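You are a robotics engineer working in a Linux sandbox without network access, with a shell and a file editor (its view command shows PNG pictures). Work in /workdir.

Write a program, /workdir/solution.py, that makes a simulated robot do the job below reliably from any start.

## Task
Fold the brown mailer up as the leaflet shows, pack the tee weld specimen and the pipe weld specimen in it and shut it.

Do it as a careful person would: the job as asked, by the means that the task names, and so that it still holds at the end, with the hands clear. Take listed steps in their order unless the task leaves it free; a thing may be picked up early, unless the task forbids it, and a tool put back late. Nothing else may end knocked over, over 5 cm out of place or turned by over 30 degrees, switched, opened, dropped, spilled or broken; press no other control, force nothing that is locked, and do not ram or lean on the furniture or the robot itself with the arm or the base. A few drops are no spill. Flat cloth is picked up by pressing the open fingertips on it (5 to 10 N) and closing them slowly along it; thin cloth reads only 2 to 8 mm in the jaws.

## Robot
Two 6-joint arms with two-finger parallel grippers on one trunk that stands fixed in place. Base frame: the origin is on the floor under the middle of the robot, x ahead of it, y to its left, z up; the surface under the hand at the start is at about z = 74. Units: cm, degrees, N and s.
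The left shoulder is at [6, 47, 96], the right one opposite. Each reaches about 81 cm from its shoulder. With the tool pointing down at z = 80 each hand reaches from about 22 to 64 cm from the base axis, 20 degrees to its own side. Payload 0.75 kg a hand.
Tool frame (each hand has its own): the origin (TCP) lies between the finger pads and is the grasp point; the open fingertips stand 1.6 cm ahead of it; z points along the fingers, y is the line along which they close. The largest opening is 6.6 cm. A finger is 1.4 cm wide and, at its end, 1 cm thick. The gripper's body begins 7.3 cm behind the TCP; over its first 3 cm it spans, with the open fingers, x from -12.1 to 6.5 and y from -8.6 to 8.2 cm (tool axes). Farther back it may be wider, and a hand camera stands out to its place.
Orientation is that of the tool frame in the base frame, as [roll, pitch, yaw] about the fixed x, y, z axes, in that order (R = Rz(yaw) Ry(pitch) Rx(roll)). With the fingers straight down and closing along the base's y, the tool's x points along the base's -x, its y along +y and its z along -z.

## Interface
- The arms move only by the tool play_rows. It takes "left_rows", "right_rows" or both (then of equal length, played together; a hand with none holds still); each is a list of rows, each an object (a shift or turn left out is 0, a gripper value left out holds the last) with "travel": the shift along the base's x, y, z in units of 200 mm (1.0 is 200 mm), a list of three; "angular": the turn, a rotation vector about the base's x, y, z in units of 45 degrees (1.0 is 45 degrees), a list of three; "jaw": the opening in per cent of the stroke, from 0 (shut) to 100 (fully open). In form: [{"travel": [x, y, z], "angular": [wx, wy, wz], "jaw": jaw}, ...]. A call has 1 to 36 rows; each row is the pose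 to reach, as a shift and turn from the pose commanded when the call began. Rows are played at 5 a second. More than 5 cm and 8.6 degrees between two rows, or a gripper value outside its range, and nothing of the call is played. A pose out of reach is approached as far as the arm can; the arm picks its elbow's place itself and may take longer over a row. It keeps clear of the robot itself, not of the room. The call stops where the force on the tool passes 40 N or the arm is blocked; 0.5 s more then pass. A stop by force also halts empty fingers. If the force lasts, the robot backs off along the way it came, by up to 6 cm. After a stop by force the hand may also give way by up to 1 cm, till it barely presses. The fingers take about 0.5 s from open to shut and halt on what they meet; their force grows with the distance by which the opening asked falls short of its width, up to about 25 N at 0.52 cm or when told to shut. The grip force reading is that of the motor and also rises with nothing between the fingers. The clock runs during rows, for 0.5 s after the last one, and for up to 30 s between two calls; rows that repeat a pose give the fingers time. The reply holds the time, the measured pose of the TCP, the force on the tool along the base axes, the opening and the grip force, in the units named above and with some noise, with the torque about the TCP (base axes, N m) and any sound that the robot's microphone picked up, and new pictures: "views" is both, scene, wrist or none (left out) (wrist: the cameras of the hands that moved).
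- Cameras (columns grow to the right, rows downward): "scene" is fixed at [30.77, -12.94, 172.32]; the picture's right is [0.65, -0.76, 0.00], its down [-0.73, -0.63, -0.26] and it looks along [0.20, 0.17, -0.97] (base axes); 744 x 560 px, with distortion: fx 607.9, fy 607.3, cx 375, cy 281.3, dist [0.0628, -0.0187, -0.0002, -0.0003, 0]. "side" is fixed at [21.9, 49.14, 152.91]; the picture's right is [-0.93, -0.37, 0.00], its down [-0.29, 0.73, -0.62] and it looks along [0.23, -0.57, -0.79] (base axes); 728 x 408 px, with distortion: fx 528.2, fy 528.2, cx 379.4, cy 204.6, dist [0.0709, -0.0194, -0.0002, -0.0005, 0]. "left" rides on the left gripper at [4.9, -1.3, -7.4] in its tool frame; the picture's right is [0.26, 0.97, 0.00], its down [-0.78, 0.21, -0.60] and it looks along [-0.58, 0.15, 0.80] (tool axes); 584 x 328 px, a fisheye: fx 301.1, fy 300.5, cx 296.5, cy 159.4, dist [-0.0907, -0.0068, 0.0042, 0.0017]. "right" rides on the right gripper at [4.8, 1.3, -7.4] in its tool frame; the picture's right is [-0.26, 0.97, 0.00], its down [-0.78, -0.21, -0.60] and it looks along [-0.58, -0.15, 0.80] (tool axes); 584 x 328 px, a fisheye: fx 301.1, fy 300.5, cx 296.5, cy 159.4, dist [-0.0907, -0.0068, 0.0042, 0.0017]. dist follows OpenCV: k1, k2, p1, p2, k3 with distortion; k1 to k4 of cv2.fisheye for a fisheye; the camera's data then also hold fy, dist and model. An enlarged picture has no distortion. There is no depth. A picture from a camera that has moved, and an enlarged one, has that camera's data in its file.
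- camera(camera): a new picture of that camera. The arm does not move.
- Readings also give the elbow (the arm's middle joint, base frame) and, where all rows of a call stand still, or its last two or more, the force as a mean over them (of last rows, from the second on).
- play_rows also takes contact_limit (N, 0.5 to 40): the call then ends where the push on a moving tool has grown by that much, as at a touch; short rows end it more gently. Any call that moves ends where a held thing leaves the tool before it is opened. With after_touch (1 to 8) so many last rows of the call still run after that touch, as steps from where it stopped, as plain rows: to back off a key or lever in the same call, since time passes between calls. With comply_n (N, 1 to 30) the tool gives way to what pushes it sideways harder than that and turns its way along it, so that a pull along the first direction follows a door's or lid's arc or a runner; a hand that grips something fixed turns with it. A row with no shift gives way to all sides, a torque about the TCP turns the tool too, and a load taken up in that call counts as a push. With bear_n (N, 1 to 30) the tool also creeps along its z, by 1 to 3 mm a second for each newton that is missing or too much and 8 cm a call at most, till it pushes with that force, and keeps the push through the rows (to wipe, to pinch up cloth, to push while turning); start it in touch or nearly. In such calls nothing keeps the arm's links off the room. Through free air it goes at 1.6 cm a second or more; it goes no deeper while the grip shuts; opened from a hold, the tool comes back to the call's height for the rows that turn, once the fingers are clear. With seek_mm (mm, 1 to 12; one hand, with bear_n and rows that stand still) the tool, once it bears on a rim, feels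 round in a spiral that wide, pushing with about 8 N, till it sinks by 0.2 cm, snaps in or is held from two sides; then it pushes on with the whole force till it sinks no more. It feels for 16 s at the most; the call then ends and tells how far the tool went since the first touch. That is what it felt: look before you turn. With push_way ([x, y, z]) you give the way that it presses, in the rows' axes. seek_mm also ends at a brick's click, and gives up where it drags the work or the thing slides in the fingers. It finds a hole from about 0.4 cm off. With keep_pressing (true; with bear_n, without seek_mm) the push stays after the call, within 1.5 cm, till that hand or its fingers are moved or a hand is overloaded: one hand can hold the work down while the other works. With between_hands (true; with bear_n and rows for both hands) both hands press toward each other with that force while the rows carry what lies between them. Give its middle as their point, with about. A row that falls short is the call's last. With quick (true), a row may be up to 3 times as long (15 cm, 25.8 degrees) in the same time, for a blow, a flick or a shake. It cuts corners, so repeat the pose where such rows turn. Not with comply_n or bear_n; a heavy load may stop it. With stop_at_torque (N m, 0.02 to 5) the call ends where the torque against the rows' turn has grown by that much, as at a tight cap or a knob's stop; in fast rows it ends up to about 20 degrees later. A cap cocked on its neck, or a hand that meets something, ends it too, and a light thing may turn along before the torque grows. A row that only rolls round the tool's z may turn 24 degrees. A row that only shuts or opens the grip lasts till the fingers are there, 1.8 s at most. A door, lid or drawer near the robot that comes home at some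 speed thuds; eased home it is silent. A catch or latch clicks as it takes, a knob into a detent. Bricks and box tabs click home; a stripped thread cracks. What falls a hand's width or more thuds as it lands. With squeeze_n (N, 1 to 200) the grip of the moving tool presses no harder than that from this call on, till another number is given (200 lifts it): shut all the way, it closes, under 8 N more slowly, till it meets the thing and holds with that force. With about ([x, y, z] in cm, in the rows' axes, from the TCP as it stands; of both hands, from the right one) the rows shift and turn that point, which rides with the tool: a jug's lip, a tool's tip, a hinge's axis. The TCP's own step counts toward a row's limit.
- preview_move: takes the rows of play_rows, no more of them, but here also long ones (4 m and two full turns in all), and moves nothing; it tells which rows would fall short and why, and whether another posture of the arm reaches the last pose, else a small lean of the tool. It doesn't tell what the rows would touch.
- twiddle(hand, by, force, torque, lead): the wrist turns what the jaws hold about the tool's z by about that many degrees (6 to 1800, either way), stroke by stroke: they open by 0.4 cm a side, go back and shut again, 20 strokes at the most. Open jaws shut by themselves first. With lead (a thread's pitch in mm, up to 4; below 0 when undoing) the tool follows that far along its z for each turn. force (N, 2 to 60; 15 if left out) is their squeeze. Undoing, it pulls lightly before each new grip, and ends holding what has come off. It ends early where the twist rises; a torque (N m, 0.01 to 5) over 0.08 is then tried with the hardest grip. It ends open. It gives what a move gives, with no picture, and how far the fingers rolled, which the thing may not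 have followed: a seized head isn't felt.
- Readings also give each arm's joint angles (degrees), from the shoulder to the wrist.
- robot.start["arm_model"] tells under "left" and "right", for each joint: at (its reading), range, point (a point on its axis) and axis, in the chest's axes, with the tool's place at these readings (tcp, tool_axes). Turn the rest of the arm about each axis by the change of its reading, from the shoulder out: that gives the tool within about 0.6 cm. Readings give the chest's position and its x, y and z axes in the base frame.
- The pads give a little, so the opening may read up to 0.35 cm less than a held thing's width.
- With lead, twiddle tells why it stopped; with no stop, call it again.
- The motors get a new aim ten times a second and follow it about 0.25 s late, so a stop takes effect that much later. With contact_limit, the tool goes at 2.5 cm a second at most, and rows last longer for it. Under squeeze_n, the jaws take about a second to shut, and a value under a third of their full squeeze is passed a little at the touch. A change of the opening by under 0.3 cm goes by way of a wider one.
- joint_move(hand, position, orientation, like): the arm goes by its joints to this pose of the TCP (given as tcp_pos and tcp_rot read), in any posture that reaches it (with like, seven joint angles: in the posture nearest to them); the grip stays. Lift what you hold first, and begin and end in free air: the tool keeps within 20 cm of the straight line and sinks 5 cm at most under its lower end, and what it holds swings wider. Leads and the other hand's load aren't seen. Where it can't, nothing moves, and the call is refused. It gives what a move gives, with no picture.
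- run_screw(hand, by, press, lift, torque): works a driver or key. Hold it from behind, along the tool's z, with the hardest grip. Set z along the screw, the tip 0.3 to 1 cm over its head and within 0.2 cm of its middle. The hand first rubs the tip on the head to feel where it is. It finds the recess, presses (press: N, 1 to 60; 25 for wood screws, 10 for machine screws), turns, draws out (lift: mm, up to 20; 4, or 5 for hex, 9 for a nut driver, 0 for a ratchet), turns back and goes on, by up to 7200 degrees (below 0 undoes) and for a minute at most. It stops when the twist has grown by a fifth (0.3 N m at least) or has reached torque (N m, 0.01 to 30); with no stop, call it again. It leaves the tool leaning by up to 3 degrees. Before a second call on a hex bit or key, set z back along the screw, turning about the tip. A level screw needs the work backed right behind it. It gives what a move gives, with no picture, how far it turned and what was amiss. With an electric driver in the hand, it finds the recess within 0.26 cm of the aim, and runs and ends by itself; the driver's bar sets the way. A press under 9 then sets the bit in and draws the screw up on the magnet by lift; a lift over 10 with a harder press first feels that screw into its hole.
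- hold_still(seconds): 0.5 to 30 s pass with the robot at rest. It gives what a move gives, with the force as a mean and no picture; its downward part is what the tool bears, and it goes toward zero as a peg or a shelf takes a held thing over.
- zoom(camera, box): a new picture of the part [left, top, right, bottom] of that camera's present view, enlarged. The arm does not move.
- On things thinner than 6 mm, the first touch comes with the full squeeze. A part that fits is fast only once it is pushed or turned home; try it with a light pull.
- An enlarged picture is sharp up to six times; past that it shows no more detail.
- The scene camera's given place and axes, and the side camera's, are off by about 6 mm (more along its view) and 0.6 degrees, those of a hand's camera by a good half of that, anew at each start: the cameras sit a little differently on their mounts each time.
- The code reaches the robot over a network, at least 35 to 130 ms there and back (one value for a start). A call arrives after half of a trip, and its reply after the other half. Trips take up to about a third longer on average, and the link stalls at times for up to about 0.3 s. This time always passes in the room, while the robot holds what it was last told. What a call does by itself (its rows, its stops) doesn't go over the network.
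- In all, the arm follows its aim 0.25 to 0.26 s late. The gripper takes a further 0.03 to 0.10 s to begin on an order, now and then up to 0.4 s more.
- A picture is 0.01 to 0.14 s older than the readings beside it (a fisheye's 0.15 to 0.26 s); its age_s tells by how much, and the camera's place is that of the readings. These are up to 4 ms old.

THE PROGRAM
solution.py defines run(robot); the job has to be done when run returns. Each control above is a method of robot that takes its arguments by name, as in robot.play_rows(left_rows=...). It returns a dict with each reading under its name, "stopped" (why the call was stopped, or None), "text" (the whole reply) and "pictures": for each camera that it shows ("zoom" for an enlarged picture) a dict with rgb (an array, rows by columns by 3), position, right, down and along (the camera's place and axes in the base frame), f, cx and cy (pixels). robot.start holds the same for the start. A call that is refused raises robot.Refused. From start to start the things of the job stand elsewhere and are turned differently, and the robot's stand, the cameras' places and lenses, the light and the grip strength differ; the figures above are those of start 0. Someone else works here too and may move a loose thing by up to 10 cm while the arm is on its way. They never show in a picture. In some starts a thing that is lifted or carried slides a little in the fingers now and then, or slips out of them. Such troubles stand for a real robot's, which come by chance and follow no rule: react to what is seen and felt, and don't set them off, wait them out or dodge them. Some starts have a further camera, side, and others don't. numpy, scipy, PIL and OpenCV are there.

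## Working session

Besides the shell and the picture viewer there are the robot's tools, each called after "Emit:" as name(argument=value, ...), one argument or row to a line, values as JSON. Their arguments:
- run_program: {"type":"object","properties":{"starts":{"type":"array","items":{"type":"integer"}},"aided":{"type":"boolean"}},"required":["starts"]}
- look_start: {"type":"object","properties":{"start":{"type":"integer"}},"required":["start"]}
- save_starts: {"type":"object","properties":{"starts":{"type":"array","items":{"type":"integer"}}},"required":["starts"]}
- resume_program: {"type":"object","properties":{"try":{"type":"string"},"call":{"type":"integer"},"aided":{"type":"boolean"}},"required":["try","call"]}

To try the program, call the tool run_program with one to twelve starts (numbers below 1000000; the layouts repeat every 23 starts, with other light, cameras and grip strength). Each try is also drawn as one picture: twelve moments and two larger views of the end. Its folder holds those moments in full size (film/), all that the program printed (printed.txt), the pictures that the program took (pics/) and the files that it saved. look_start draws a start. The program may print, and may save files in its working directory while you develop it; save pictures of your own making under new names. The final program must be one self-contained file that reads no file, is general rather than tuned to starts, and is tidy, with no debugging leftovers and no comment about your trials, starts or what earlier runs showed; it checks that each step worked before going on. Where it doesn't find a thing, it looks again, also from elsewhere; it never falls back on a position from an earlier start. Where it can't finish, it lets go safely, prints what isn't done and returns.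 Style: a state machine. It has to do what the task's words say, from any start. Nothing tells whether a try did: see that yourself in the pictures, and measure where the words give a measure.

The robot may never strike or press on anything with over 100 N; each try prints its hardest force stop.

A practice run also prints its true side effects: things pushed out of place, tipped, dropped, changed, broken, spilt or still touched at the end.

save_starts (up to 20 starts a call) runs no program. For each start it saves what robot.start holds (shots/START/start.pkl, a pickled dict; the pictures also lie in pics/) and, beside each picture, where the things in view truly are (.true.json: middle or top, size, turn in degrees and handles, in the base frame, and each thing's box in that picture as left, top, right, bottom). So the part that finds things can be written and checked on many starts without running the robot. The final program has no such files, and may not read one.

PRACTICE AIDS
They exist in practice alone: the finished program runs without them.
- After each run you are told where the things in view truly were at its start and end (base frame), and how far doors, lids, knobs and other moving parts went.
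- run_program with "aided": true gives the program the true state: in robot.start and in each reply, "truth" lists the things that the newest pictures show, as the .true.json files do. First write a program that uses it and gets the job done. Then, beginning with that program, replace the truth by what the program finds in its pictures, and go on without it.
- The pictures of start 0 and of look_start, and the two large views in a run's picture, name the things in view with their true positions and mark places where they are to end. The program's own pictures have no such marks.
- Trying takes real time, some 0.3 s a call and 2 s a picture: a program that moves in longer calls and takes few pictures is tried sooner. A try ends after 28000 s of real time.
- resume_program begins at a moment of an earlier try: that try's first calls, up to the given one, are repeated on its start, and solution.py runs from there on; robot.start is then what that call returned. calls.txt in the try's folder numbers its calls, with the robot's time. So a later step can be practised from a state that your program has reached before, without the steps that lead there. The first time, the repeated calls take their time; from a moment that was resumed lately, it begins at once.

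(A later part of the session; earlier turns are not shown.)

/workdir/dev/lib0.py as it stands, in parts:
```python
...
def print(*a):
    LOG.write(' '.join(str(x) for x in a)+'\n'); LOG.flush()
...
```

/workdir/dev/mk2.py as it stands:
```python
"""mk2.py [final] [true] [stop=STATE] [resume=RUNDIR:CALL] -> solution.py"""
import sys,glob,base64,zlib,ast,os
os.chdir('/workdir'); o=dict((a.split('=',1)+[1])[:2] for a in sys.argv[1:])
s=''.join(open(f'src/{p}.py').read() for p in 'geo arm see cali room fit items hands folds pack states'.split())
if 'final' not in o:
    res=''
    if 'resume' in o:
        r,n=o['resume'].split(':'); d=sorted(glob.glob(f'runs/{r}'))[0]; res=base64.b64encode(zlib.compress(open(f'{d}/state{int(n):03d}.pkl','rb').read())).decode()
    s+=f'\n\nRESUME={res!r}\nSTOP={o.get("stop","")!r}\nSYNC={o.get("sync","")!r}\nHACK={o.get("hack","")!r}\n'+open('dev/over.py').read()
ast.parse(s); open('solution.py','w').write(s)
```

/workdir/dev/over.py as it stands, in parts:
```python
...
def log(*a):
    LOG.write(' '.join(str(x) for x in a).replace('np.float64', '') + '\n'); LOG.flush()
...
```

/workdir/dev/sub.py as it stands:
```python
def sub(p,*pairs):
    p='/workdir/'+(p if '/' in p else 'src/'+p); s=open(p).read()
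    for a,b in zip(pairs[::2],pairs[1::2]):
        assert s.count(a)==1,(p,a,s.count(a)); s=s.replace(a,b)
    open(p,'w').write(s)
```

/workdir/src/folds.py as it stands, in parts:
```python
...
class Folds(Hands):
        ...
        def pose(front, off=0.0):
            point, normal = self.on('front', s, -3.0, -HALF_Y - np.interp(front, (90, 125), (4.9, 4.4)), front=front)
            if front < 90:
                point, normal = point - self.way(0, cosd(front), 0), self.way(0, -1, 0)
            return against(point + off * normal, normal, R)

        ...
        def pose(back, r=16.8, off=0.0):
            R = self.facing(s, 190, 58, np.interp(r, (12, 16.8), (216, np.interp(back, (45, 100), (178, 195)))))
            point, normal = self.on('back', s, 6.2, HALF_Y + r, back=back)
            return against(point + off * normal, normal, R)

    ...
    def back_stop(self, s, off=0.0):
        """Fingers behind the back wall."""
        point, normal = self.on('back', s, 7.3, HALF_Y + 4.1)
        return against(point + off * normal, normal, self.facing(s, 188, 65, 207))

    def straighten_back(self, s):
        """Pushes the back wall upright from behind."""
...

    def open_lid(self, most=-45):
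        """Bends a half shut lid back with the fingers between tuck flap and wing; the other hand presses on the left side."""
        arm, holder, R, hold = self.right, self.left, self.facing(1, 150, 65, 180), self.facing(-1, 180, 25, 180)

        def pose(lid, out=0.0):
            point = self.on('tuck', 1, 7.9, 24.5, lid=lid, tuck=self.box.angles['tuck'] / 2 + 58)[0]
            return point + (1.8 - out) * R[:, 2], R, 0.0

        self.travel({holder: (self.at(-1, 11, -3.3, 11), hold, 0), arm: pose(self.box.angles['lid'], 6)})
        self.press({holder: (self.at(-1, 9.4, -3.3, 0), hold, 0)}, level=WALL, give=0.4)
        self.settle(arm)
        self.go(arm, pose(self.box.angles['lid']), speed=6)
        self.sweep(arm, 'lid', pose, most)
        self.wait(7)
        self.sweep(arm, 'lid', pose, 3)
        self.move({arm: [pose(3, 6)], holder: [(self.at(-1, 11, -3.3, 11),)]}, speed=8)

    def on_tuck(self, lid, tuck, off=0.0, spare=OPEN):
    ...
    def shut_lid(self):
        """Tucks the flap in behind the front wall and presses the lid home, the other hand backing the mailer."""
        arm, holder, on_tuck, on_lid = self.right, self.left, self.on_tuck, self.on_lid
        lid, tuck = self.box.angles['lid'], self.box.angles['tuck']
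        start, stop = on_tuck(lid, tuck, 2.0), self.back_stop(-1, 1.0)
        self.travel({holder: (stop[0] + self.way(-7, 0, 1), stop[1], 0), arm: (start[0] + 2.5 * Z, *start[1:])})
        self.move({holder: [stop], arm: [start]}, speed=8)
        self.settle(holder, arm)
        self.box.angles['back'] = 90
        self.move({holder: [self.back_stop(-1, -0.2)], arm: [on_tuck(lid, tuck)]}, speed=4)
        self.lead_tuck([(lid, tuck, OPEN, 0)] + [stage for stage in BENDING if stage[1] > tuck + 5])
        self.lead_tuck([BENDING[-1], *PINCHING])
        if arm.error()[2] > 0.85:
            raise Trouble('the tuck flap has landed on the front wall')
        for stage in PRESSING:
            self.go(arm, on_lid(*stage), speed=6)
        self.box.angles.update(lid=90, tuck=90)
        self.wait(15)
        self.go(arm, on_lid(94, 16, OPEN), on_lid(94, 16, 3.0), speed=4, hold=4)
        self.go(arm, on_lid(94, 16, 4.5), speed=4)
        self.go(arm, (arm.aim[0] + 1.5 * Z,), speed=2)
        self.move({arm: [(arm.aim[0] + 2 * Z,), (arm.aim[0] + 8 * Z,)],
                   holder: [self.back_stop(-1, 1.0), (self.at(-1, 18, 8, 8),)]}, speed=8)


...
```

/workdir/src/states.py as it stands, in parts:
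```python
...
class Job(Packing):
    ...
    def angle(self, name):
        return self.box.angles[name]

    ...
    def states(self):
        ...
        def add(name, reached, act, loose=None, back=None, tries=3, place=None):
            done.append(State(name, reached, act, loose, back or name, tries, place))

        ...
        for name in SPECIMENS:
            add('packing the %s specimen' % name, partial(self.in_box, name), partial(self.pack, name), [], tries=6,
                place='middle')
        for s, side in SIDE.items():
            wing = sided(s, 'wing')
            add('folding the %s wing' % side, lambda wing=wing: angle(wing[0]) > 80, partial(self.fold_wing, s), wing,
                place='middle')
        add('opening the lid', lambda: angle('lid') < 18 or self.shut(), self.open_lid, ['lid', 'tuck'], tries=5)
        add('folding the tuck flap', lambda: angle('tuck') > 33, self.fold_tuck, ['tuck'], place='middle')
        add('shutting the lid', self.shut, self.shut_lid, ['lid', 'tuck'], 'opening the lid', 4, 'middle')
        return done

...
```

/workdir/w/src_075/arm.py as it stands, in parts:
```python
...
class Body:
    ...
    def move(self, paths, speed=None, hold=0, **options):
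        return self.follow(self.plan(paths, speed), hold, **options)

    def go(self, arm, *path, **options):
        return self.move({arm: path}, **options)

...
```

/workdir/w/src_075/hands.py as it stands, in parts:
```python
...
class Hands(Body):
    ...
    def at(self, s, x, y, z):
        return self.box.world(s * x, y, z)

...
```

```bash
cd /workdir && grep -v "look.travel\|shut_lid.travel" runs/081_start139/log.txt | cut -c1-190 | sed 's/tee([^)]*)//; s/pipe([^)]*)//' | head -70
```

```text
>> shutting the lid #486 t0
  shut_lid #488 t1107 l[-7.3 7. 4.1] e[-0. -0.3 -0.1] g0.0 r[-4.1 3.6 20.9] e[-0.1 0. 0.] g0.0 |
  shut_lid #492 t1112 l[-7.3 6.3 4.3] e[-0. 0.2 0.1] g0.0 F19 r[-4. 2.3 19.4] e[-0. 0. 0.1] g0.0 F19 |
  shut_lid #493 t1116 r[-4. 0.5 13.5] e[-0.3 -0.2 0.5] g6.2 | tuck=103 lid=27
  shut_lid #494 t1122 r[-4.2 -3.3 7.7] e[-0.3 -0.6 0.1] g4.5 | tuck=93 lid=67 front=90
!! #495 stopped in row 2 (right hand): the held thing left the tool; the commanded pose is now the []
  shut_lid #497 t1125 r[-4.6 -3.9 7.8] e[-0.6 -0.7 0.4] g4.1 | box(37.5 0.4 74.1 -91 0)  tuck=74 lid=70
  shut_lid #498 t1127 r[-4.4 -3.7 8.] e[-0.4 -0.2 0.4] g4.2 | tuck=58 lid=73
  shut_lid #499 t1128 r[-4.1 -4.3 7.5] e[-0.1 0.6 0.5] g6.6 | box(37.3 0.1 74.1 -91 0)
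  shut_lid #500 t1129 r[-4.1 -4.5 6.2] e[-0.1 0.4 0.6] g6.5 | tuck=54 lid=85
  shut_lid #501 t1130 r[-4.5 -4.3 5.9] e[-0.5 0.5 1.4] g6.5 | box(37.4 0.5 74.1 -91 0)   tuck=42 lid=87 front=91
  shut_lid #503 t1149 r[-4.8 -3.9 6.1] e[-0.8 -0.8 0.8] g3.0 | box(37.7 0.8 74.1 -90 0)   tuck=51
  shut_lid #504 t1150 r[-4.6 -3.9 5.8] e[-0.6 -0.1 0.7] g4.5 |
  shut_lid #505 t1152 r[-4.2 -4. 6.7] e[-0.2 -0.2 0.1] g4.5 | lid=80
  shut_lid #506 t1154 r[-4.1 -4. 14.6] e[-0.1 -0.2 -0.1] g4.5 l[-18.3 8.2 7.4] e[-0.3 0.2 -0.6] g0.0 | lid=53
LOOK #511 q[0.6] (37.8 0.8 -90) lid=52 tuck=57 | err tuck+5 bearR+90 bearL+90
!! not reached: shutting the lid
>> opening the lid #511 t1159
  open_lid.travel #512 t1164 l[-11.2 -3.2 10.3] e[-0.2 0.1 -0.7] g0.0 r[11.7 -5.5 11.] e[-0. 0.1 0.2] g0.0 |
  press #513 t1165 l[-9.5 -3.3 6.5] e[-0.1 0. -0.5] g0.0 |
  press #517 t1170 l[-9.4 -3.3 5.9] e[0.2 -0. 0.2] g0.0 |
  press #518 t1171 l[-9.4 -3.3 5.9] e[0.4 0. 0.4] g0.0 |
  open_lid #520 t1174 r[6.4 -5.6 8.3] e[0.2 -0.1 0.] g0.0 |
  open_lid.sweep #521 t1177 r[6. 8.6 15.1] e[-0.3 -0.4 -0.1] g0.0 | box(38.1 0.9 74.1 -87 0)   tuck=44 lid=-14 back=83
  open_lid.sweep #523 t1187 r[6.3 0.3 15.] e[-0. 0. -0.] g0.0 | wingR=98 lid=-0
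  open_lid #524 t1188 r[11.7 0.3 17.7] e[-0. 0.1 0.2] g0.0 l[-10.9 -3.3 11.1] e[0.1 0. 0.1] g0.0 |
LOOK #529 q[0.69] (38.3 0.9 -88) lid=-2 tuck=46 | err
>> sliding #529 t1192
  hold_wall #530 t1201 l[-2.1 -5.4 7.] e[-0.1 -0.1 -0.6] g4.0 | bearR=89 bearL=89
  hold_wall #535 t1209 l[-1.8 -5.3 3.3] e[0.2 -0. 0.1] g0.6 | wingL=98
  hold_wall #536 t1210 l[-1.8 -5.3 3.2] e[0.2 -0. 0.1] g0.2 | wingL=96 front=88
  slide #537 t1212 l[-1.9 -5.1 3.3] e[0.1 0.2 0.1] g0.2 | box(35.7 0.0 74.3 -90 2)  
  leave_wall #538 t1216 l[-2. -5.5 14.4] e[-0. -0.1 0.2] g3.9 | box(35.6 0.0 74.1 -90 0)  
LOOK #543 q[0.71] (35.7 0.1 -90)  | err
>> shutting the lid #543 t1222
  shut_lid #545 t1228 l[-7.5 7.4 3.2] e[-0.2 -0.3 -0.8] g0.0 r[-4. 6.4 21.1] e[0. -0.1 0.1] g0.0 |
  shut_lid #550 t1235 l[-7.4 6.3 4.] e[-0.1 0.3 -0.3] g0.0 F18 r[-4.1 2.9 19.7] e[-0.1 0.1 0.2] g0.0 | tuck=51 lid=6
  shut_lid #551 t1239 r[-4. 1.4 14.6] e[-0.3 0.7 1.6] g6.3 | tuck=57 lid=15
!! #552 stopped in row 16 (right hand): the held thing left the tool; the commanded pose is now th []
  shut_lid #554 t1246 r[-4.7 -3.3 7.9] e[-0.9 -1. 0.6] g3.2 | box(37.8 1.0 74.1 -85 0)   tuck=-1 lid=79
  shut_lid #555 t1249 r[-4.7 -3.8 8.] e[-0.7 -0.7 0.6] g4.1 | box(38.2 1.0 74.1 -84 0)   tuck=-4 back=85
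  shut_lid #556 t1251 r[-4.7 -4.2 7.9] e[-0.7 -0.7 0.3] g4.3 | tuck=-23 lid=84
  shut_lid #557 t1252 r[-4.1 -4.5 7.3] e[-0.1 0.3 0.3] g6.6 | tuck=-4 back=89
  shut_lid #558 t1253 r[-4.2 -4.7 5.9] e[-0.2 0.2 0.2] g6.5 | lid=90
  shut_lid #559 t1254 r[-4.5 -4.5 5.7] e[-0.5 0.3 1.2] g6.5 | box(38.5 1.2 74.1 -83 0)   tuck=-14
  shut_lid #561 t1273 r[-5.3 -4.9 6.] e[-1.3 -1.8 0.7] g3.3 F19 | box(38.9 1.8 74.1 -85 0)   tuck=-21 front=86
  shut_lid #562 t1274 r[-4.7 -4.6 5.6] e[-0.7 -0.8 0.5] g4.6 | box(39.0 1.5 74.1 -83 0)   tuck=-10
  shut_lid #563 t1276 r[-4.6 -4.5 6.8] e[-0.6 -0.7 0.2] g4.6 | tuck=-4 lid=83
  shut_lid #564 t1278 r[-4.1 -3.7 14.6] e[-0.1 0.1 -0.] g4.5 l[-19.5 9.5 6.8] e[-1.5 1.5 -1.2] g0.0 | tuck=-2 lid=56
LOOK #570 q[0.76] (39.2 1.5 -83) lid=55 tuck=-5 | err
!! not reached: shutting the lid
>> opening the lid #570 t1283
  open_lid.travel #571 t1290 l[-11.2 -3.2 11.1] e[-0.2 0.1 0.1] g0.0 r[11.7 -6.5 12.] e[-0. 0. 0.1] g0.0 |
  press #572 t1290 l[-9.5 -3.3 7.3] e[-0.1 0. 0.3] g0.0 |
  press #577 t1297 l[-9.4 -3.4 5.9] e[0.3 -0.1 0.2] g0.0 |
  press #578 t1298 l[-9.3 -3.4 5.9] e[0.4 -0.1 0.4] g0.0 |
  open_lid #580 t1301 r[6.4 -6.6 9.4] e[0.1 -0.1 -0.] g0.0 |
  open_lid.sweep #581 t1307 r[6.1 10.8 15.9] e[-0.2 -0.3 -0.1] g0.0 | lid=-24 back=83
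  open_lid.sweep #583 t1317 r[6.3 1.3 16.8] e[0. 0. -0.1] g0.0 | lid=-6
  open_lid #584 t1319 r[11.7 1.3 19.4] e[-0. 0.1 -0.1] g0.0 l[-10.9 -3.2 10.9] e[0.1 0.1 -0.1] g0.0 |
LOOK #589 q[0.7] (39.2 1.4 -83) lid=-7 tuck=-2 | err
>> sliding #589 t1322
  hold_wall #590 t1332 l[-2.1 -5.4 7.6] e[-0.1 -0. -0.] g4.0 |
  hold_wall #592 t1336 l[-2. -5.4 3.1] e[0. -0.1 -0.] g0.6 |
  hold_wall #593 t1338 l[-1.9 -5.4 3.1] e[0.1 -0.1 -0.] g0.2 |
  slide #594 t1340 l[-2.1 -5.1 3.1] e[-0.1 0.2 -0.] g0.2 | box(35.8 0.2 74.2 -89 0)  
  leave_wall #595 t1343 l[-2. -5.3 14.2] e[0. -0. 0.1] g4.0 |
LOOK #600 q[0.76] (35.9 0.3 -90)  | err
>> folding the tuck flap #600 t1349
!! trouble: the right hand cannot reach [45.7 -2.  96.7] @ ['fold_tuck', 'route']
```

```bash
cd /workdir && python3 - <<'E'
import glob,re
out=[]
for run in ('065','066','069','075'):
  for d in sorted(glob.glob(f'runs/{run}*_start*')):
    t=open(d+'/log.txt').read()
    if '>> shutting the lid' not in t: continue
    o=''
    for key in ('>> folding the right wing','>> folding the left wing','>> folding the tuck','>> shutting the lid'):
        a='\n'.join(l for l in t.split(key)[0].split('\n') if not l.startswith('LOOK'))
        o+=re.findall(r'back=(-?\d+)',a)[-1]+'/'
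    out.append(o)
print(' '.join(out))
E
```

```text
86/86/86/89/ 85/86/86/89/ 88/88/88/90/ 86/86/88/90/ 87/87/87/90/ 86/86/88/90/ 88/88/88/91/ 86/86/86/91/ 88/88/88/88/ 84/84/86/88/ 84/86/86/88/ 86/86/86/90/ 87/87/87/91/ 86/86/86/91/ 85/87/87/89/ 87/87/87/89/ 86/86/88/90/ 88/88/88/91/ 88/88/88/90/ 86/86/87/89/ 86/86/86/90/ 85/87/87/91/ 85/85/87/91/ 86/86/86/90/ 86/86/86/90/ 86/86/86/89/ 86/86/88/90/ 87/87/89/91/ 88/88/88/90/ 87/87/87/91/ 86/86/88/90/ 87/87/87/89/ 86/86/86/89/ 87/87/87/90/ 88/88/88/91/ 85/85/88/90/ 87/87/87/90/ 86/86/86/89/ 85/85/88/89/ 86/86/86/89/ 86/86/86/90/ 87/87/87/89/ 86/86/88/90/
```

```bash
cd /workdir && python3 - <<'E'
exec(open('dev/sub.py').read())
sub('folds.py', '''        self.move({arm: [pose(3, 6)], holder: [(self.at(-1, 11, -3.3, 11),)]}, speed=8)
''', '''        self.go(arm, pose(3, 6), speed=8)
        self.box.angles['back'] = 83
        self.straighten_back(1)
        self.go(holder, (self.at(-1, 11, -3.3, 11),), speed=8)
''', 'def open_lid(self, most=-45)', 'def open_lid(self, most=-42)')
E
python3 dev/mk2.py resume=075_start139:486 "hack=job.weak=1"
```

```text
(no output)
```

Emit:
resume_program(
  try="075_start139",
  call=486,
  aided=true,
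)

```text
start 139: the program ran to its end; ended at 1293 s after 73 calls; force stops 0; side effects: none; picture: runs/082_start139/film.png
truly, at the start (base frame, cm): brown mailer middle [26.6, -9.1, 74.1], turned -60.0 degrees; tee weld specimen middle [42.5, -25.8, 74.8], turned -11.0 degrees; brown mailer inside top [26.9, -8.9, 74.3], turned -60.0 degrees; pipe weld specimen middle [40.9, 13.0, 74.8], turned -51.0 degrees; brown mailer left lid wing middle [35.2, 8.0, 74.1], turned to 0.0 degrees (shut 90.0, open 0.0); brown mailer left back ear middle [27.8, 4.7, 74.1], turned to 0.0 degrees (shut 90.0, open 0.0); brown mailer lid middle [40.4, -1.0, 74.1], turned to -0.0 degrees (shut 90.0, open 0.0); brown mailer back wall middle [33.6, -5.0, 74.1], turned to -0.0 degrees (shut 90.0, open 0.0); brown mailer tuck flap middle [46.9, 2.9, 74.1], turned to -0.0 degrees (shut 90.0, open 0.0); brown mailer left outer wall middle [20.4, 1.6, 74.1], turned to -0.0 degrees (shut 90.0, open 0.0); brown mailer left wall top middle [18.7, 4.4, 74.1], turned to -0.0 degrees (shut 90.0, open 0.0); brown mailer right inner wall middle [36.0, -25.3, 74.1], turned to -0.0 degrees (shut 90.0, open 0.0); brown mailer right lid wing middle [45.7, -9.9, 74.1], turned to 0.0 degrees (shut 90.0, open 0.0); brown mailer left inner wall middle [17.1, 7.2, 74.1], turned to -0.0 degrees (shut 90.0, open 0.0); brown mailer right wall top middle [34.4, -22.5, 74.1], turned to -0.0 degrees (shut 90.0, open 0.0); brown mailer right back ear middle [39.1, -14.7, 74.1], turned to 0.0 degrees (shut 90.0, open 0.0)
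truly, at the end (base frame, cm): brown mailer middle [37.9, 1.0, 74.1], turned -90.0 degrees; pipe weld specimen middle [37.3, 5.0, 75.1], turned 143.0 degrees; brown mailer left wall top middle [38.0, 10.1, 80.1], turned to 83.9 degrees (shut 90.0, open 0.0); brown mailer right wall top middle [37.8, -8.0, 80.1], turned to 83.4 degrees (shut 90.0, open 0.0); brown mailer left outer wall middle [38.0, 10.4, 77.1], turned to 89.6 degrees (shut 90.0, open 0.0); brown mailer left inner wall middle [38.0, 9.7, 77.3], turned to 95.3 degrees (shut 90.0, open 0.0); brown mailer left lid wing middle [38.3, 8.9, 77.7], turned to 99.6 degrees (shut 90.0, open 0.0); brown mailer right outer wall middle [37.8, -8.3, 77.1], turned to 89.6 degrees (shut 90.0, open 0.0); brown mailer right inner wall middle [37.8, -7.6, 77.3], turned to 95.9 degrees (shut 90.0, open 0.0); brown mailer right lid wing middle [38.1, -6.9, 77.7], turned to 98.2 degrees (shut 90.0, open 0.0); brown mailer lid middle [38.1, 1.0, 79.8], turned to 93.3 degrees (shut 90.0, open 0.0); brown mailer front wall middle [32.8, 1.1, 77.1], turned to 91.1 degrees (shut 90.0, open 0.0); brown mailer tuck flap middle [33.1, 1.1, 77.0], turned to 86.1 degrees (shut 90.0, open 0.0); brown mailer back wall middle [43.1, 1.0, 77.1], turned to 89.4 degrees (shut 90.0, open 0.0); mailer leaflet middle [68.9, -8.7, 87.3], turned -87.0 degrees
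truly, parts that move: brown mailer left lid wing turns from 90 (shut) to 0 (open) degrees: 0 at the start, 0 to 99.9 on the way, 99.6 at the end; brown mailer left back ear turns from 90 (shut) to 0 (open) degrees: 0 at the start, 0 to 89.4 on the way, 89.4 at the end; brown mailer lid turns from 90 (shut) to 0 (open) degrees: -0 at the start, -10.7 to 96.5 on the way, 93.3 at the end; brown mailer back wall turns from 90 (shut) to 0 (open) degrees: -0 at the start, -0 to 91.3 on the way, 89.4 at the end; brown mailer tuck flap turns from 90 (shut) to 0 (open) degrees: -0 at the start, -0 to 107.8 on the way, 86.1 at the end; brown mailer left outer wall turns from 90 (shut) to 0 (open) degrees: -0 at the start, -0 to 90.4 on the way, 89.6 at the end; brown mailer left wall top turns from 90 (shut) to 0 (open) degrees: -0 at the start, -0 to 83.9 on the way, 83.9 at the end; brown mailer right inner wall turns from 90 (shut) to 0 (open) degrees: -0 at the start, -0 to 95.9 on the way, 95.9 at the end
```

```bash
cd /workdir && grep -v "look.travel\|shut_lid.travel" runs/082_start139/log.txt | cut -c1-190 | sed 's/tee([^)]*)//; s/pipe([^)]*)//' | sed -n '4,5p;16,70p'
```

```text
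  shut_lid #493 t1116 r[-4. 0.4 13.5] e[-0.3 -0.2 0.5] g6.2 | tuck=102 lid=28
  shut_lid #494 t1121 r[-4.2 -3.3 7.9] e[-0.4 -0.6 0.3] g4.5 | tuck=93 lid=65
LOOK #511 q[0.61] (37.8 0.9 -90) lid=52 tuck=56 | err bearR+90 bearL+90
!! not reached: shutting the lid
>> opening the lid #511 t1157
  open_lid.travel #512 t1163 l[-11.3 -3.3 10.3] e[-0.3 -0. -0.7] g0.0 r[11.7 -5.4 11.] e[-0.1 0.1 0.2] g0.0 |
  press #513 t1164 l[-9.7 -3.4 6.3] e[-0.3 -0.1 -0.7] g0.0 |
  press #516 t1168 l[-9.5 -3.3 5.9] e[0.2 0. 0.2] g0.0 |
  press #517 t1169 l[-9.4 -3.3 5.9] e[0.4 0. 0.4] g0.0 |
  open_lid #519 t1172 r[6.4 -5.6 8.4] e[0.2 -0.1 0.] g0.0 |
  open_lid.sweep #520 t1175 r[5.9 8.1 15.3] e[-0.4 -0.5 -0.1] g0.0 | box(38.2 0.9 74.1 -86 0)   tuck=45 lid=-11 back=83
  open_lid.sweep #522 t1184 r[6.3 0.3 15.1] e[-0. 0. -0.] g0.0 | wingR=98 lid=3
  open_lid #523 t1186 r[11.7 0.4 17.6] e[-0. 0.1 -0.] g0.0 |
  straighten_back.travel #524 t1188 r[14.5 7.6 4.7] e[0.2 -0.1 -0.2] g0.0 |
  straighten_back #525 t1189 r[7.5 7.5 4.] e[0.2 -0.2 0.] g0.0 |
  straighten_back #526 t1192 r[7.9 6.4 4.2] e[0.6 0.5 -0.1] g0.0 | box(37.7 0.6 74.2 -90 0)  
  straighten_back #527 t1194 r[15.4 7.7 4.9] e[0.1 0. -0.1] g0.0 |
  open_lid #528 t1195 l[-10.8 -3.4 11.1] e[0.2 -0.1 0.1] g0.0 |
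LOOK #533 q[0.69] (37.8 0.7 -91) lid=3 tuck=47 | err
>> shutting the lid #533 t1199
  shut_lid #535 t1206 l[-7.6 7.4 3.2] e[-0.3 -0.3 -0.8] g0.0 r[-4. 5.8 20.8] e[-0. 0.1 -0.2] g0.0 |
  shut_lid #540 t1212 l[-7.5 6.3 4.3] e[-0.2 0.2 0.] g0.0 F19 r[-4. 2.2 19.4] e[-0. 0.1 0.1] g0.0 F19 | tuck=50 lid=9
  shut_lid #541 t1217 r[-4. 0.1 13.5] e[-0.3 -0.6 0.4] g6.2 | tuck=97 lid=34
  shut_lid #542 t1222 r[-4.3 -2.9 7.7] e[-0.4 -0.6 0.3] g3.2 | tuck=108 lid=75 back=85
  shut_lid #543 t1225 r[-4. -3. 8.] e[0. 0.2 0.5] g4.0 | tuck=100 lid=73
  shut_lid #544 t1227 r[-4.2 -3.3 8.1] e[-0.2 0.2 0.5] g4.2 | lid=76
  shut_lid #545 t1228 r[-3.9 -4.3 7.6] e[0.1 0.5 0.6] g6.6 | box(37.1 0.7 74.1 -87 0)   back=87
  shut_lid #546 t1229 r[-3.9 -4.6 6.] e[0.1 0.3 0.4] g6.5 | tuck=88 lid=91
  shut_lid #547 t1230 r[-4.1 -4.4 5.4] e[-0.1 0.4 0.9] g6.5 | tuck=83 lid=96
  shut_lid #549 t1249 r[-4.3 -3.7 5.4] e[-0.3 -0.7 0.1] g3.0 | box(37.9 1.0 74.2 -91 0)   tuck=86 lid=93 back=89
  shut_lid #550 t1250 r[-3.9 -3.7 5.3] e[0.1 0.1 0.2] g4.5 F19 |
  shut_lid #551 t1252 r[-4. -3.7 6.7] e[0. 0.1 0.1] g4.5 |
  shut_lid #552 t1255 r[-4. -3.6 14.9] e[-0. 0.1 0.2] g4.5 l[-18.1 8. 7.8] e[-0.1 0. -0.2] g0.0 |
LOOK #557 q[0.76] (38.1 1.1 -91) lid=93 tuck=84 | err
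== DONE t1259 {'lid': 93.3, 'tuck': 86.1, 'front': 91.1, 'back': 89.4}
```

```bash
cd /workdir && python3 - <<'E'
exec(open('dev/sub.py').read())
sub('folds.py', '''        self.go(arm, pose(3, 6), speed=8)
        self.box.angles['back'] = 83
        self.straighten_back(1)
        self.go(holder, (self.at(-1, 11, -3.3, 11),), speed=8)
''', '''        self.move({arm: [pose(3, 6)], holder: [(self.at(-1, 11, -3.3, 11),)]}, speed=8)
        self.box.angles['back'] = 84
''', '''        self.box.angles['back'] = 90
        self.move({holder: [self.back_stop(-1, -0.2)]''', '''        lid += min(self.box.angles['back'] - 88, 0)
        self.box.angles['back'] = 90
        self.move({holder: [self.back_stop(-1, -0.2)]''', 'def open_lid(self, most=-42)', 'def open_lid(self, most=-40)')
sub('states.py', '''add('folding the tuck flap', lambda: angle('tuck') > 33, self.fold_tuck, ['tuck'], place='middle')''',
'''add('folding the tuck flap', lambda: angle('tuck') > 33 and self.tries['folding the tuck flap'] > self.tries['opening the lid'],
            self.fold_tuck, ['tuck'], tries=6, place='middle')''')
E
python3 dev/mk2.py resume=075_start139:486 "hack=job.weak=1"
```

```text
(no output)
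```

Emit:
resume_program(
  try="075_start139",
  call=486,
  aided=true,
)

```text
start 139: the program ran to its end; ended at 1345 s after 96 calls; force stops 0; side effects: none; picture: runs/083_start139/film.png
truly, at the start (base frame, cm): brown mailer middle [26.6, -9.1, 74.1], turned -60.0 degrees; tee weld specimen middle [42.5, -25.8, 74.8], turned -11.0 degrees; brown mailer inside top [26.9, -8.9, 74.3], turned -60.0 degrees; pipe weld specimen middle [40.9, 13.0, 74.8], turned -51.0 degrees; brown mailer left lid wing middle [35.2, 8.0, 74.1], turned to 0.0 degrees (shut 90.0, open 0.0); brown mailer left back ear middle [27.8, 4.7, 74.1], turned to 0.0 degrees (shut 90.0, open 0.0); brown mailer lid middle [40.4, -1.0, 74.1], turned to -0.0 degrees (shut 90.0, open 0.0); brown mailer back wall middle [33.6, -5.0, 74.1], turned to -0.0 degrees (shut 90.0, open 0.0); brown mailer tuck flap middle [46.9, 2.9, 74.1], turned to -0.0 degrees (shut 90.0, open 0.0); brown mailer left outer wall middle [20.4, 1.6, 74.1], turned to -0.0 degrees (shut 90.0, open 0.0); brown mailer left wall top middle [18.7, 4.4, 74.1], turned to -0.0 degrees (shut 90.0, open 0.0); brown mailer right inner wall middle [36.0, -25.3, 74.1], turned to -0.0 degrees (shut 90.0, open 0.0); brown mailer right lid wing middle [45.7, -9.9, 74.1], turned to 0.0 degrees (shut 90.0, open 0.0); brown mailer left inner wall middle [17.1, 7.2, 74.1], turned to -0.0 degrees (shut 90.0, open 0.0); brown mailer right wall top middle [34.4, -22.5, 74.1], turned to -0.0 degrees (shut 90.0, open 0.0); brown mailer right back ear middle [39.1, -14.7, 74.1], turned to 0.0 degrees (shut 90.0, open 0.0)
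truly, at the end (base frame, cm): brown mailer middle [37.3, 0.2, 74.1], turned -89.0 degrees; pipe weld specimen middle [36.3, 4.2, 75.1], turned 145.0 degrees; brown mailer left wall top middle [37.2, 9.3, 80.1], turned to 83.9 degrees (shut 90.0, open 0.0); brown mailer right wall top middle [37.4, -8.8, 80.1], turned to 83.3 degrees (shut 90.0, open 0.0); brown mailer left outer wall middle [37.2, 9.6, 77.1], turned to 89.6 degrees (shut 90.0, open 0.0); brown mailer left inner wall middle [37.2, 8.9, 77.3], turned to 95.3 degrees (shut 90.0, open 0.0); brown mailer left lid wing middle [37.4, 8.4, 77.7], turned to 90.1 degrees (shut 90.0, open 0.0); brown mailer right outer wall middle [37.4, -9.1, 77.1], turned to 89.6 degrees (shut 90.0, open 0.0); brown mailer right inner wall middle [37.4, -8.4, 77.3], turned to 95.9 degrees (shut 90.0, open 0.0); brown mailer right lid wing middle [37.6, -7.6, 77.7], turned to 98.6 degrees (shut 90.0, open 0.0); brown mailer lid middle [37.5, 0.2, 79.8], turned to 93.0 degrees (shut 90.0, open 0.0); brown mailer front wall middle [32.2, 0.2, 77.1], turned to 90.9 degrees (shut 90.0, open 0.0); brown mailer tuck flap middle [32.5, 0.2, 77.0], turned to 86.4 degrees (shut 90.0, open 0.0); brown mailer back wall middle [42.4, 0.3, 77.1], turned to 89.6 degrees (shut 90.0, open 0.0); mailer leaflet middle [68.9, -8.7, 87.3], turned -87.0 degrees
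truly, parts that move: brown mailer left lid wing turns from 90 (shut) to 0 (open) degrees: 0 at the start, 0 to 99.9 on the way, 90.1 at the end; brown mailer left back ear turns from 90 (shut) to 0 (open) degrees: 0 at the start, 0 to 89.4 on the way, 89.4 at the end; brown mailer lid turns from 90 (shut) to 0 (open) degrees: -0 at the start, -8.8 to 97.2 on the way, 93 at the end; brown mailer back wall turns from 90 (shut) to 0 (open) degrees: -0 at the start, -0 to 91.3 on the way, 89.6 at the end; brown mailer tuck flap turns from 90 (shut) to 0 (open) degrees: -0 at the start, -0 to 107.5 on the way, 86.4 at the end; brown mailer left outer wall turns from 90 (shut) to 0 (open) degrees: -0 at the start, -0 to 90.1 on the way, 89.6 at the end; brown mailer left wall top turns from 90 (shut) to 0 (open) degrees: -0 at the start, -0 to 84 on the way, 83.9 at the end; brown mailer right inner wall turns from 90 (shut) to 0 (open) degrees: -0 at the start, -0 to 95.9 on the way, 95.9 at the end
```

```bash
cd /workdir && grep -v "look.travel\|shut_lid.travel" runs/083_start139/log.txt | cut -c1-190 | sed 's/tee([^)]*)//; s/pipe([^)]*)//' | sed -n '4,5p;16,70p'
```

```text
  shut_lid #492 t1115 r[-4. 0.5 13.7] e[-0.3 -0.1 0.6] g6.2 | tuck=102 lid=26
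  shut_lid #493 t1120 r[-4.3 -3.3 7.9] e[-0.4 -0.6 0.3] g4.5 | tuck=92 lid=65
LOOK #510 q[0.61] (37.8 0.9 -90) lid=52 tuck=57 | err tuck+5 bearR+90 bearL+90
!! not reached: shutting the lid
>> opening the lid #510 t1156
  open_lid.travel #511 t1162 l[-11.3 -3.4 10.3] e[-0.3 -0.1 -0.7] g0.0 r[11.6 -5.5 11.] e[-0.1 -0. 0.2] g0.0 |
  press #512 t1163 l[-9.7 -3.5 6.3] e[-0.3 -0.2 -0.7] g0.0 |
  press #517 t1169 l[-9.3 -3.4 6.] e[0.3 -0.1 0.3] g0.0 |
  press #518 t1170 l[-9.3 -3.4 6.] e[0.5 -0.1 0.4] g0.0 |
  open_lid #520 t1173 r[6.4 -5.6 8.3] e[0.1 -0.1 -0.] g0.0 |
  open_lid.sweep #521 t1176 r[5.9 7.7 15.4] e[-0.3 -0.4 -0.1] g0.0 | box(38.2 0.9 74.1 -87 0)   tuck=42 lid=-9 back=83
  open_lid.sweep #523 t1185 r[6.2 0.3 15.2] e[-0. 0.1 0.1] g0.0 | wingR=99 tuck=45 lid=5
  open_lid #524 t1187 r[11.7 0.4 17.8] e[-0. 0.1 0.2] g0.0 l[-10.9 -3.5 11.2] e[0.1 -0.2 0.2] g0.0 |
LOOK #529 q[0.67] (38.4 1.0 -87) lid=5 tuck=46 | err
>> sliding #529 t1190
  hold_wall #530 t1199 l[-2.2 -5.4 7.] e[-0.2 -0.1 -0.7] g4.0 | bearR=89 bearL=89
  hold_wall #534 t1205 l[-1.9 -5.2 3.2] e[0.1 0.1 0.] g0.5 | wingL=91
  hold_wall #535 t1207 l[-1.9 -5.2 3.2] e[0.1 0.1 0.] g0.2 | box(38.5 1.0 74.2 -86 1) front=87
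  slide #536 t1209 l[-2.1 -4.9 3.2] e[-0.1 0.4 0.1] g0.2 | box(36.0 0.1 74.3 -89 1)  
  leave_wall #537 t1212 l[-2.1 -5.2 14.2] e[-0.1 0.1 0.] g3.9 |
LOOK #542 q[0.71] (36.0 0.2 -90)  | err wingL+9
>> folding the tuck flap #542 t1219
  fold_tuck.travel #543 t1224 l[-38. -5.8 17.5] e[-0.1 0. -0.5] g6.5 r[2.2 0.7 21.1] e[-0.1 -0.2 0.] g5.0 |
  fold_tuck #546 t1229 r[-0. 4.9 17.3] e[-0. 0.1 0.1] g0.8 |
  fold_tuck #547 t1231 r[-0. 4.9 17.2] e[-0. 0.1 0.1] g0.2 | tuck=48
  fold_tuck.sweep #548 t1235 r[0.2 3. 15.6] e[0.2 -0. -0.2] g0.2 | box(36.9 -0.1 74.2 -90 1)   tuck=83 lid=16
  fold_tuck.sweep #550 t1245 r[0.3 4.3 16.9] e[0.3 0.2 -0.1] g0.2 | tuck=46 lid=13
  fold_tuck #551 t1247 r[2.4 -0.1 20.5] e[0. 0.2 0.1] g3.0 |
LOOK #556 q[0.71] (37.1 -0.2 -91) tuck=49 | err wingL+7
>> shutting the lid #556 t1252
  shut_lid #558 t1259 l[-7.6 7.4 3.2] e[-0.3 -0.2 -0.8] g0.0 r[-4. 4.2 21.] e[0. 0. -0.] g1.9 |
  shut_lid #563 t1266 l[-7.5 6.2 3.9] e[-0.2 0.1 -0.3] g0.0 F19 r[-4.1 1.4 19.] e[-0.1 0.1 -0.] g0.5 | tuck=51
  shut_lid #564 t1270 r[-4.1 0.1 13.4] e[-0.4 -0.5 0.4] g6.2 | tuck=97 lid=36
  shut_lid #565 t1276 r[-4.3 -2.9 7.6] e[-0.4 -0.6 0.2] g3.2 | tuck=108 lid=76 back=85
  shut_lid #566 t1278 r[-4.2 -3. 7.9] e[-0.2 0.1 0.4] g4.0 | tuck=95 lid=74
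  shut_lid #567 t1280 r[-4.3 -3.3 8.1] e[-0.3 0.2 0.5] g4.2 | box(36.9 -0.1 74.1 -88 0) lid=77
  shut_lid #568 t1282 r[-4. -4.2 7.6] e[-0. 0.6 0.6] g6.6 | box(36.4 -0.1 74.1 -86 0)  
  shut_lid #569 t1282 r[-4. -4.5 6.1] e[-0. 0.4 0.5] g6.6 | tuck=87 lid=91
  shut_lid #570 t1283 r[-4.2 -4.5 5.4] e[-0.2 0.3 0.9] g6.6 | tuck=82 lid=97
  shut_lid #572 t1302 r[-4.4 -3.8 5.4] e[-0.4 -0.7 0.1] g3.0 | box(37.2 0.3 74.2 -90 0)   tuck=86 lid=93 back=90 front=91
  shut_lid #573 t1303 r[-4. -3.7 5.2] e[0. 0. 0.1] g4.5 F18 |
  shut_lid #574 t1305 r[-4.1 -3.7 6.8] e[-0.1 0.1 0.2] g4.5 |
  shut_lid #575 t1308 r[-4.2 -3.7 14.8] e[-0.2 0.1 0.2] g4.5 l[-18.2 8. 7.7] e[-0.2 -0. -0.3] g0.0 |
LOOK #580 q[0.74] (37.4 0.3 -90) lid=93 tuck=94 | err tuck+8 wingL+7
== DONE t1312 {'lid': 93.0, 'tuck': 86.4, 'front': 90.9, 'back': 89.6}
```

```bash
cd /workdir && python3 - <<'E'
exec(open('dev/sub.py').read())
sub('folds.py', 'def open_lid(self, most=-40)', 'def open_lid(self, most=-37)')
sub('states.py', '''add('folding the tuck flap', lambda: angle('tuck') > 33 and self.tries['folding the tuck flap'] > self.tries['opening the lid'],
            self.fold_tuck, ['tuck'], tries=6, place='middle')''', '''add('folding the tuck flap', lambda: angle('tuck') > 33, self.fold_tuck, ['tuck'], place='middle')''')
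E
python3 dev/mk2.py && OMP_NUM_THREADS=1 timeout 500 python3 dev/mock.py 14 14 2>&1 | tail -5 | cut -c1-200; tail -2 w/mock14/log.txt | cut -c1-200
```

```text
calls 433 pictures 76 time 892
LOOK #431 q[1.0] (36.0 0.0 -90) lid=90 tuck=90
== DONE t862 {'lid': -0.0, 'tuck': None, 'front': -0.0, 'back': -0.0}
```

Emit:
run_program(
  starts=[300,301,302,303,304,305,306,307,308,309,310,311],
  aided=true,
)

```text
start 300: the program ran to its end; ended at 1133 s after 510 calls; force stops 0; side effects: none; picture: runs/084_start300/film.png
truly, at the start (base frame, cm): brown mailer middle [26.6, -9.1, 74.1], turned -60.0 degrees; tee weld specimen middle [42.5, -25.8, 74.8], turned -11.0 degrees; brown mailer inside top [26.9, -8.9, 74.3], turned -60.0 degrees; pipe weld specimen middle [40.9, 13.0, 74.8], turned -51.0 degrees; brown mailer left back ear middle [27.8, 4.7, 74.1], turned to 0.0 degrees (shut 90.0, open 0.0); brown mailer left lid wing middle [35.2, 8.0, 74.1], turned to 0.0 degrees (shut 90.0, open 0.0); brown mailer left outer wall middle [20.4, 1.6, 74.1], turned to -0.0 degrees (shut 90.0, open 0.0); brown mailer left wall top middle [18.7, 4.4, 74.1], turned to -0.0 degrees (shut 90.0, open 0.0); brown mailer left inner wall middle [17.1, 7.2, 74.1], turned to -0.0 degrees (shut 90.0, open 0.0); brown mailer back wall middle [33.6, -5.0, 74.1], turned to -0.0 degrees (shut 90.0, open 0.0); brown mailer right wall top middle [34.4, -22.5, 74.1], turned to -0.0 degrees (shut 90.0, open 0.0); brown mailer right inner wall middle [36.0, -25.3, 74.1], turned to -0.0 degrees (shut 90.0, open 0.0); brown mailer right outer wall middle [32.8, -19.7, 74.1], turned to -0.0 degrees (shut 90.0, open 0.0); brown mailer lid middle [40.4, -1.0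, 74.1], turned to -0.0 degrees (shut 90.0, open 0.0); brown mailer right front ear middle [25.4, -22.8, 74.1], turned to -0.0 degrees (shut 90.0, open 0.0); brown mailer right back ear middle [39.1, -14.7, 74.1], turned to 0.0 degrees (shut 90.0, open 0.0)
truly, at the end (base frame, cm): brown mailer middle [37.3, 0.1, 74.1], turned -92.0 degrees; tee weld specimen middle [36.4, -2.9, 75.1], turned -92.0 degrees; brown mailer inside top [37.7, 0.1, 74.3], turned -92.0 degrees; pipe weld specimen middle [37.5, 3.4, 75.1], turned 137.0 degrees; brown mailer left wall top middle [37.5, 9.1, 80.1], turned to 82.6 degrees (shut 90.0, open 0.0); brown mailer right wall top middle [37.0, -8.9, 80.1], turned to 81.6 degrees (shut 90.0, open 0.0); brown mailer left front ear middle [34.6, 9.2, 77.0], turned to 89.4 degrees (shut 90.0, open 0.0); brown mailer left outer wall middle [37.5, 9.5, 77.1], turned to 89.6 degrees (shut 90.0, open 0.0); brown mailer left inner wall middle [37.5, 8.8, 77.3], turned to 96.6 degrees (shut 90.0, open 0.0); brown mailer left lid wing middle [37.6, 8.1, 77.7], turned to 96.5 degrees (shut 90.0, open 0.0); brown mailer right front ear middle [34.0, -8.8, 77.0], turned to 89.4 degrees (shut 90.0, open 0.0); brown mailer right outer wall middle [37.0, -9.2, 77.1], turned to 89.6 degrees (shut 90.0, open 0.0); brown mailer right lid wing middle [37.1, -8.1, 77.7], turned to 89.0 degrees (shut 90.0, open 0.0); brown mailer right inner wall middle [37.0, -8.5, 77.3], turned to 97.6 degrees (shut 90.0, open 0.0); brown mailer left back ear middle [40.4, 9.0, 76.9], turned to 89.5 degrees (shut 90.0, open 0.0); brown mailer right back ear middle [39.8, -9.0, 76.9], turned to 89.5 degrees (shut 90.0, open 0.0)
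truly, parts that move: brown mailer left back ear turns from 90 (shut) to 0 (open) degrees: 0 at the start, -22.2 to 147.7 on the way, 89.5 at the end; brown mailer left lid wing turns from 90 (shut) to 0 (open) degrees: 0 at the start, 0 to 163.3 on the way, 96.5 at the end; brown mailer left outer wall turns from 90 (shut) to 0 (open) degrees: -0 at the start, -0.1 to 90.2 on the way, 89.6 at the end; brown mailer left wall top turns from 90 (shut) to 0 (open) degrees: -0 at the start, -0.7 to 98.1 on the way, 82.6 at the end; brown mailer left inner wall turns from 90 (shut) to 0 (open) degrees: -0 at the start, -0 to 109.9 on the way, 96.6 at the end; brown mailer back wall turns from 90 (shut) to 0 (open) degrees: -0 at the start, -0 to 145.9 on the way, 91.2 at the end; brown mailer right wall top turns from 90 (shut) to 0 (open) degrees: -0 at the start, -0 to 97.2 on the way, 81.6 at the end; brown mailer right inner wall turns from 90 (shut) to 0 (open) degrees: -0 at the start, -0 to 110.4 on the way, 97.6 at the end

start 301: the program ran to its end; ended at 1117 s after 520 calls; force stops 0; side effects: none; picture: runs/084_start301/film.png
truly, at the start (base frame, cm): brown mailer middle [29.4, -6.2, 74.1], turned -89.0 degrees; tee weld specimen middle [41.7, -25.7, 74.8], turned 108.0 degrees; brown mailer inside top [29.8, -6.2, 74.3], turned -89.0 degrees; pipe weld specimen middle [51.2, 15.7, 74.8], turned -28.0 degrees; brown mailer left back ear middle [37.2, 5.1, 74.1], turned to 0.0 degrees (shut 90.0, open 0.0); brown mailer left wall top middle [29.2, 9.4, 74.1], turned to -0.0 degrees (shut 90.0, open 0.0); brown mailer left outer wall middle [29.3, 6.1, 74.1], turned to -0.0 degrees (shut 90.0, open 0.0); brown mailer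 left inner wall middle [29.2, 12.6, 74.1], turned to -0.0 degrees (shut 90.0, open 0.0); brown mailer right back ear middle [37.4, -17.4, 74.1], turned to 0.0 degrees (shut 90.0, open 0.0); brown mailer left lid wing middle [45.3, 4.3, 74.1], turned to 0.0 degrees (shut 90.0, open 0.0); brown mailer right outer wall middle [29.5, -18.5, 74.1], turned to -0.0 degrees (shut 90.0, open 0.0); brown mailer right wall top middle [29.5, -21.8, 74.1], turned to -0.0 degrees (shut 90.0, open 0.0); brown mailer right lid wing middle [45.5, -16.4, 74.1], turned to 0.0 degrees (shut 90.0, open 0.0); brown mailer left front ear middle [21.3, 5.0, 74.1], turned to -0.0 degrees (shut 90.0, open 0.0); brown mailer right inner wall middle [29.5, -25.0, 74.1], turned to -0.0 degrees (shut 90.0, open 0.0); brown mailer back wall middle [37.5, -6.1, 74.1], turned to -0.0 degrees (shut 90.0, open 0.0)
truly, at the end (base frame, cm): brown mailer middle [37.3, 0.3, 74.1], turned -89.0 degrees; tee weld specimen middle [37.4, -3.3, 75.1], turned 1.0 degrees; brown mailer inside top [37.7, 0.3, 74.3], turned -89.0 degrees; pipe weld specimen middle [35.9, 3.2, 75.1], turned -39.0 degrees; brown mailer left wall top middle [37.1, 9.3, 80.1], turned to 83.3 degrees (shut 90.0, open 0.0); brown mailer right wall top middle [37.6, -8.7, 80.1], turned to 82.2 degrees (shut 90.0, open 0.0); brown mailer left front ear middle [34.2, 9.2, 77.0], turned to 89.4 degrees (shut 90.0, open 0.0); brown mailer left outer wall middle [37.1, 9.7, 77.1], turned to 89.6 degrees (shut 90.0, open 0.0); brown mailer right front ear middle [34.6, -8.8, 77.0], turned to 89.4 degrees (shut 90.0, open 0.0); brown mailer left inner wall middle [37.1, 8.9, 77.3], turned to 96.0 degrees (shut 90.0, open 0.0); brown mailer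 left lid wing middle [37.2, 8.3, 77.7], turned to 96.6 degrees (shut 90.0, open 0.0); brown mailer right outer wall middle [37.6, -9.0, 77.1], turned to 89.6 degrees (shut 90.0, open 0.0); brown mailer right lid wing middle [37.6, -7.9, 77.7], turned to 89.5 degrees (shut 90.0, open 0.0); brown mailer right inner wall middle [37.5, -8.3, 77.3], turned to 97.0 degrees (shut 90.0, open 0.0); brown mailer left back ear middle [39.9, 9.4, 76.9], turned to 89.5 degrees (shut 90.0, open 0.0); brown mailer right back ear middle [40.4, -8.6, 76.9], turned to 89.5 degrees (shut 90.0, open 0.0)
truly, parts that move: brown mailer left back ear turns from 90 (shut) to 0 (open) degrees: 0 at the start, -27.8 to 143.3 on the way, 89.5 at the end; brown mailer left wall top turns from 90 (shut) to 0 (open) degrees: -0 at the start, -1 to 98.5 on the way, 83.3 at the end; brown mailer left outer wall turns from 90 (shut) to 0 (open) degrees: -0 at the start, -0.1 to 90.2 on the way, 89.6 at the end; brown mailer left inner wall turns from 90 (shut) to 0 (open) degrees: -0 at the start, -0 to 110.4 on the way, 96 at the end; brown mailer right back ear turns from 90 (shut) to 0 (open) degrees: 0 at the start, -27.8 to 147.4 on the way, 89.5 at the end; brown mailer left lid wing turns from 90 (shut) to 0 (open) degrees: 0 at the start, 0 to 164.6 on the way, 96.6 at the end; brown mailer right outer wall turns from 90 (shut) to 0 (open) degrees: -0 at the start, -0.1 to 90.4 on the way, 89.6 at the end; brown mailer right wall top turns from 90 (shut) to 0 (open) degrees: -0 at the start, -0 to 98.4 on the way, 82.2 at the end

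start 302: the program ran to its end; ended at 1077 s after 493 calls; force stops 0; side effects: none; picture: runs/084_start302/film.png
truly, at the start (base frame, cm): brown mailer middle [29.4, -3.3, 74.1], turned -72.0 degrees; tee weld specimen middle [44.4, -31.8, 74.8], turned 138.0 degrees; brown mailer inside top [29.8, -3.2, 74.3], turned -72.0 degrees; pipe weld specimen middle [51.6, 13.6, 74.8], turned 30.0 degrees; brown mailer right inner wall middle [35.2, -21.2, 74.1], turned to -0.0 degrees (shut 90.0, open 0.0); brown mailer right wall top middle [34.2, -18.1, 74.1], turned to -0.0 degrees (shut 90.0, open 0.0); brown mailer right outer wall middle [33.2, -15.0, 74.1], turned to -0.0 degrees (shut 90.0, open 0.0); brown mailer right back ear middle [40.5, -11.6, 74.1], turned to 0.0 degrees (shut 90.0, open 0.0); brown mailer right front ear middle [25.3, -16.4, 74.1], turned to -0.0 degrees (shut 90.0, open 0.0); brown mailer right lid wing middle [47.9, -8.2, 74.1], turned to 0.0 degrees (shut 90.0, open 0.0); brown mailer back wall middle [37.2, -0.8, 74.1], turned to -0.0 degrees (shut 90.0, open 0.0); brown mailer left outer wall middle [25.7, 8.4, 74.1], turned to -0.0 degrees (shut 90.0, open 0.0); brown mailer left wall top middle [24.7, 11.5, 74.1], turned to -0.0 degrees (shut 90.0, open 0.0); brown mailer left inner wall middle [23.7, 14.6, 74.1], turned to -0.0 degrees (shut 90.0, open 0.0); brown mailer left back ear middle [33.6, 9.8, 74.1], turned to 0.0 degrees (shut 90.0, open 0.0); brown mailer front wall middle [21.8, -5.8, 74.1], turned to 0.0 degrees (shut 90.0, open 0.0)
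truly, at the end (base frame, cm): brown mailer middle [37.1, 0.2, 74.1], turned -88.0 degrees; tee weld specimen middle [37.3, -3.0, 75.1], turned 91.0 degrees; brown mailer inside top [37.5, 0.2, 74.3], turned -88.0 degrees; pipe weld specimen middle [36.5, 3.4, 75.1], turned 18.0 degrees; brown mailer left wall top middle [36.8, 9.2, 80.1], turned to 83.9 degrees (shut 90.0, open 0.0); brown mailer right wall top middle [37.4, -8.8, 80.1], turned to 82.3 degrees (shut 90.0, open 0.0); brown mailer left front ear middle [33.6, 9.1, 77.2], turned to 89.4 degrees (shut 90.0, open 0.0); brown mailer left outer wall middle [36.8, 9.6, 77.1], turned to 89.5 degrees (shut 90.0, open 0.0); brown mailer left inner wall middle [36.9, 8.9, 77.3], turned to 95.4 degrees (shut 90.0, open 0.0); brown mailer right front ear middle [34.2, -8.9, 77.2], turned to 89.4 degrees (shut 90.0, open 0.0); brown mailer left lid wing middle [37.0, 8.1, 77.7], turned to 98.5 degrees (shut 90.0, open 0.0); brown mailer right outer wall middle [37.5, -9.1, 77.1], turned to 89.6 degrees (shut 90.0, open 0.0); brown mailer left back ear middle [39.7, 9.3, 76.9], turned to 89.5 degrees (shut 90.0, open 0.0); brown mailer right lid wing middle [37.5, -8.0, 77.7], turned to 89.0 degrees (shut 90.0, open 0.0); brown mailer right inner wall middle [37.4, -8.4, 77.3], turned to 96.9 degrees (shut 90.0, open 0.0); brown mailer right back ear middle [40.3, -8.7, 76.9], turned to 89.5 degrees (shut 90.0, open 0.0)
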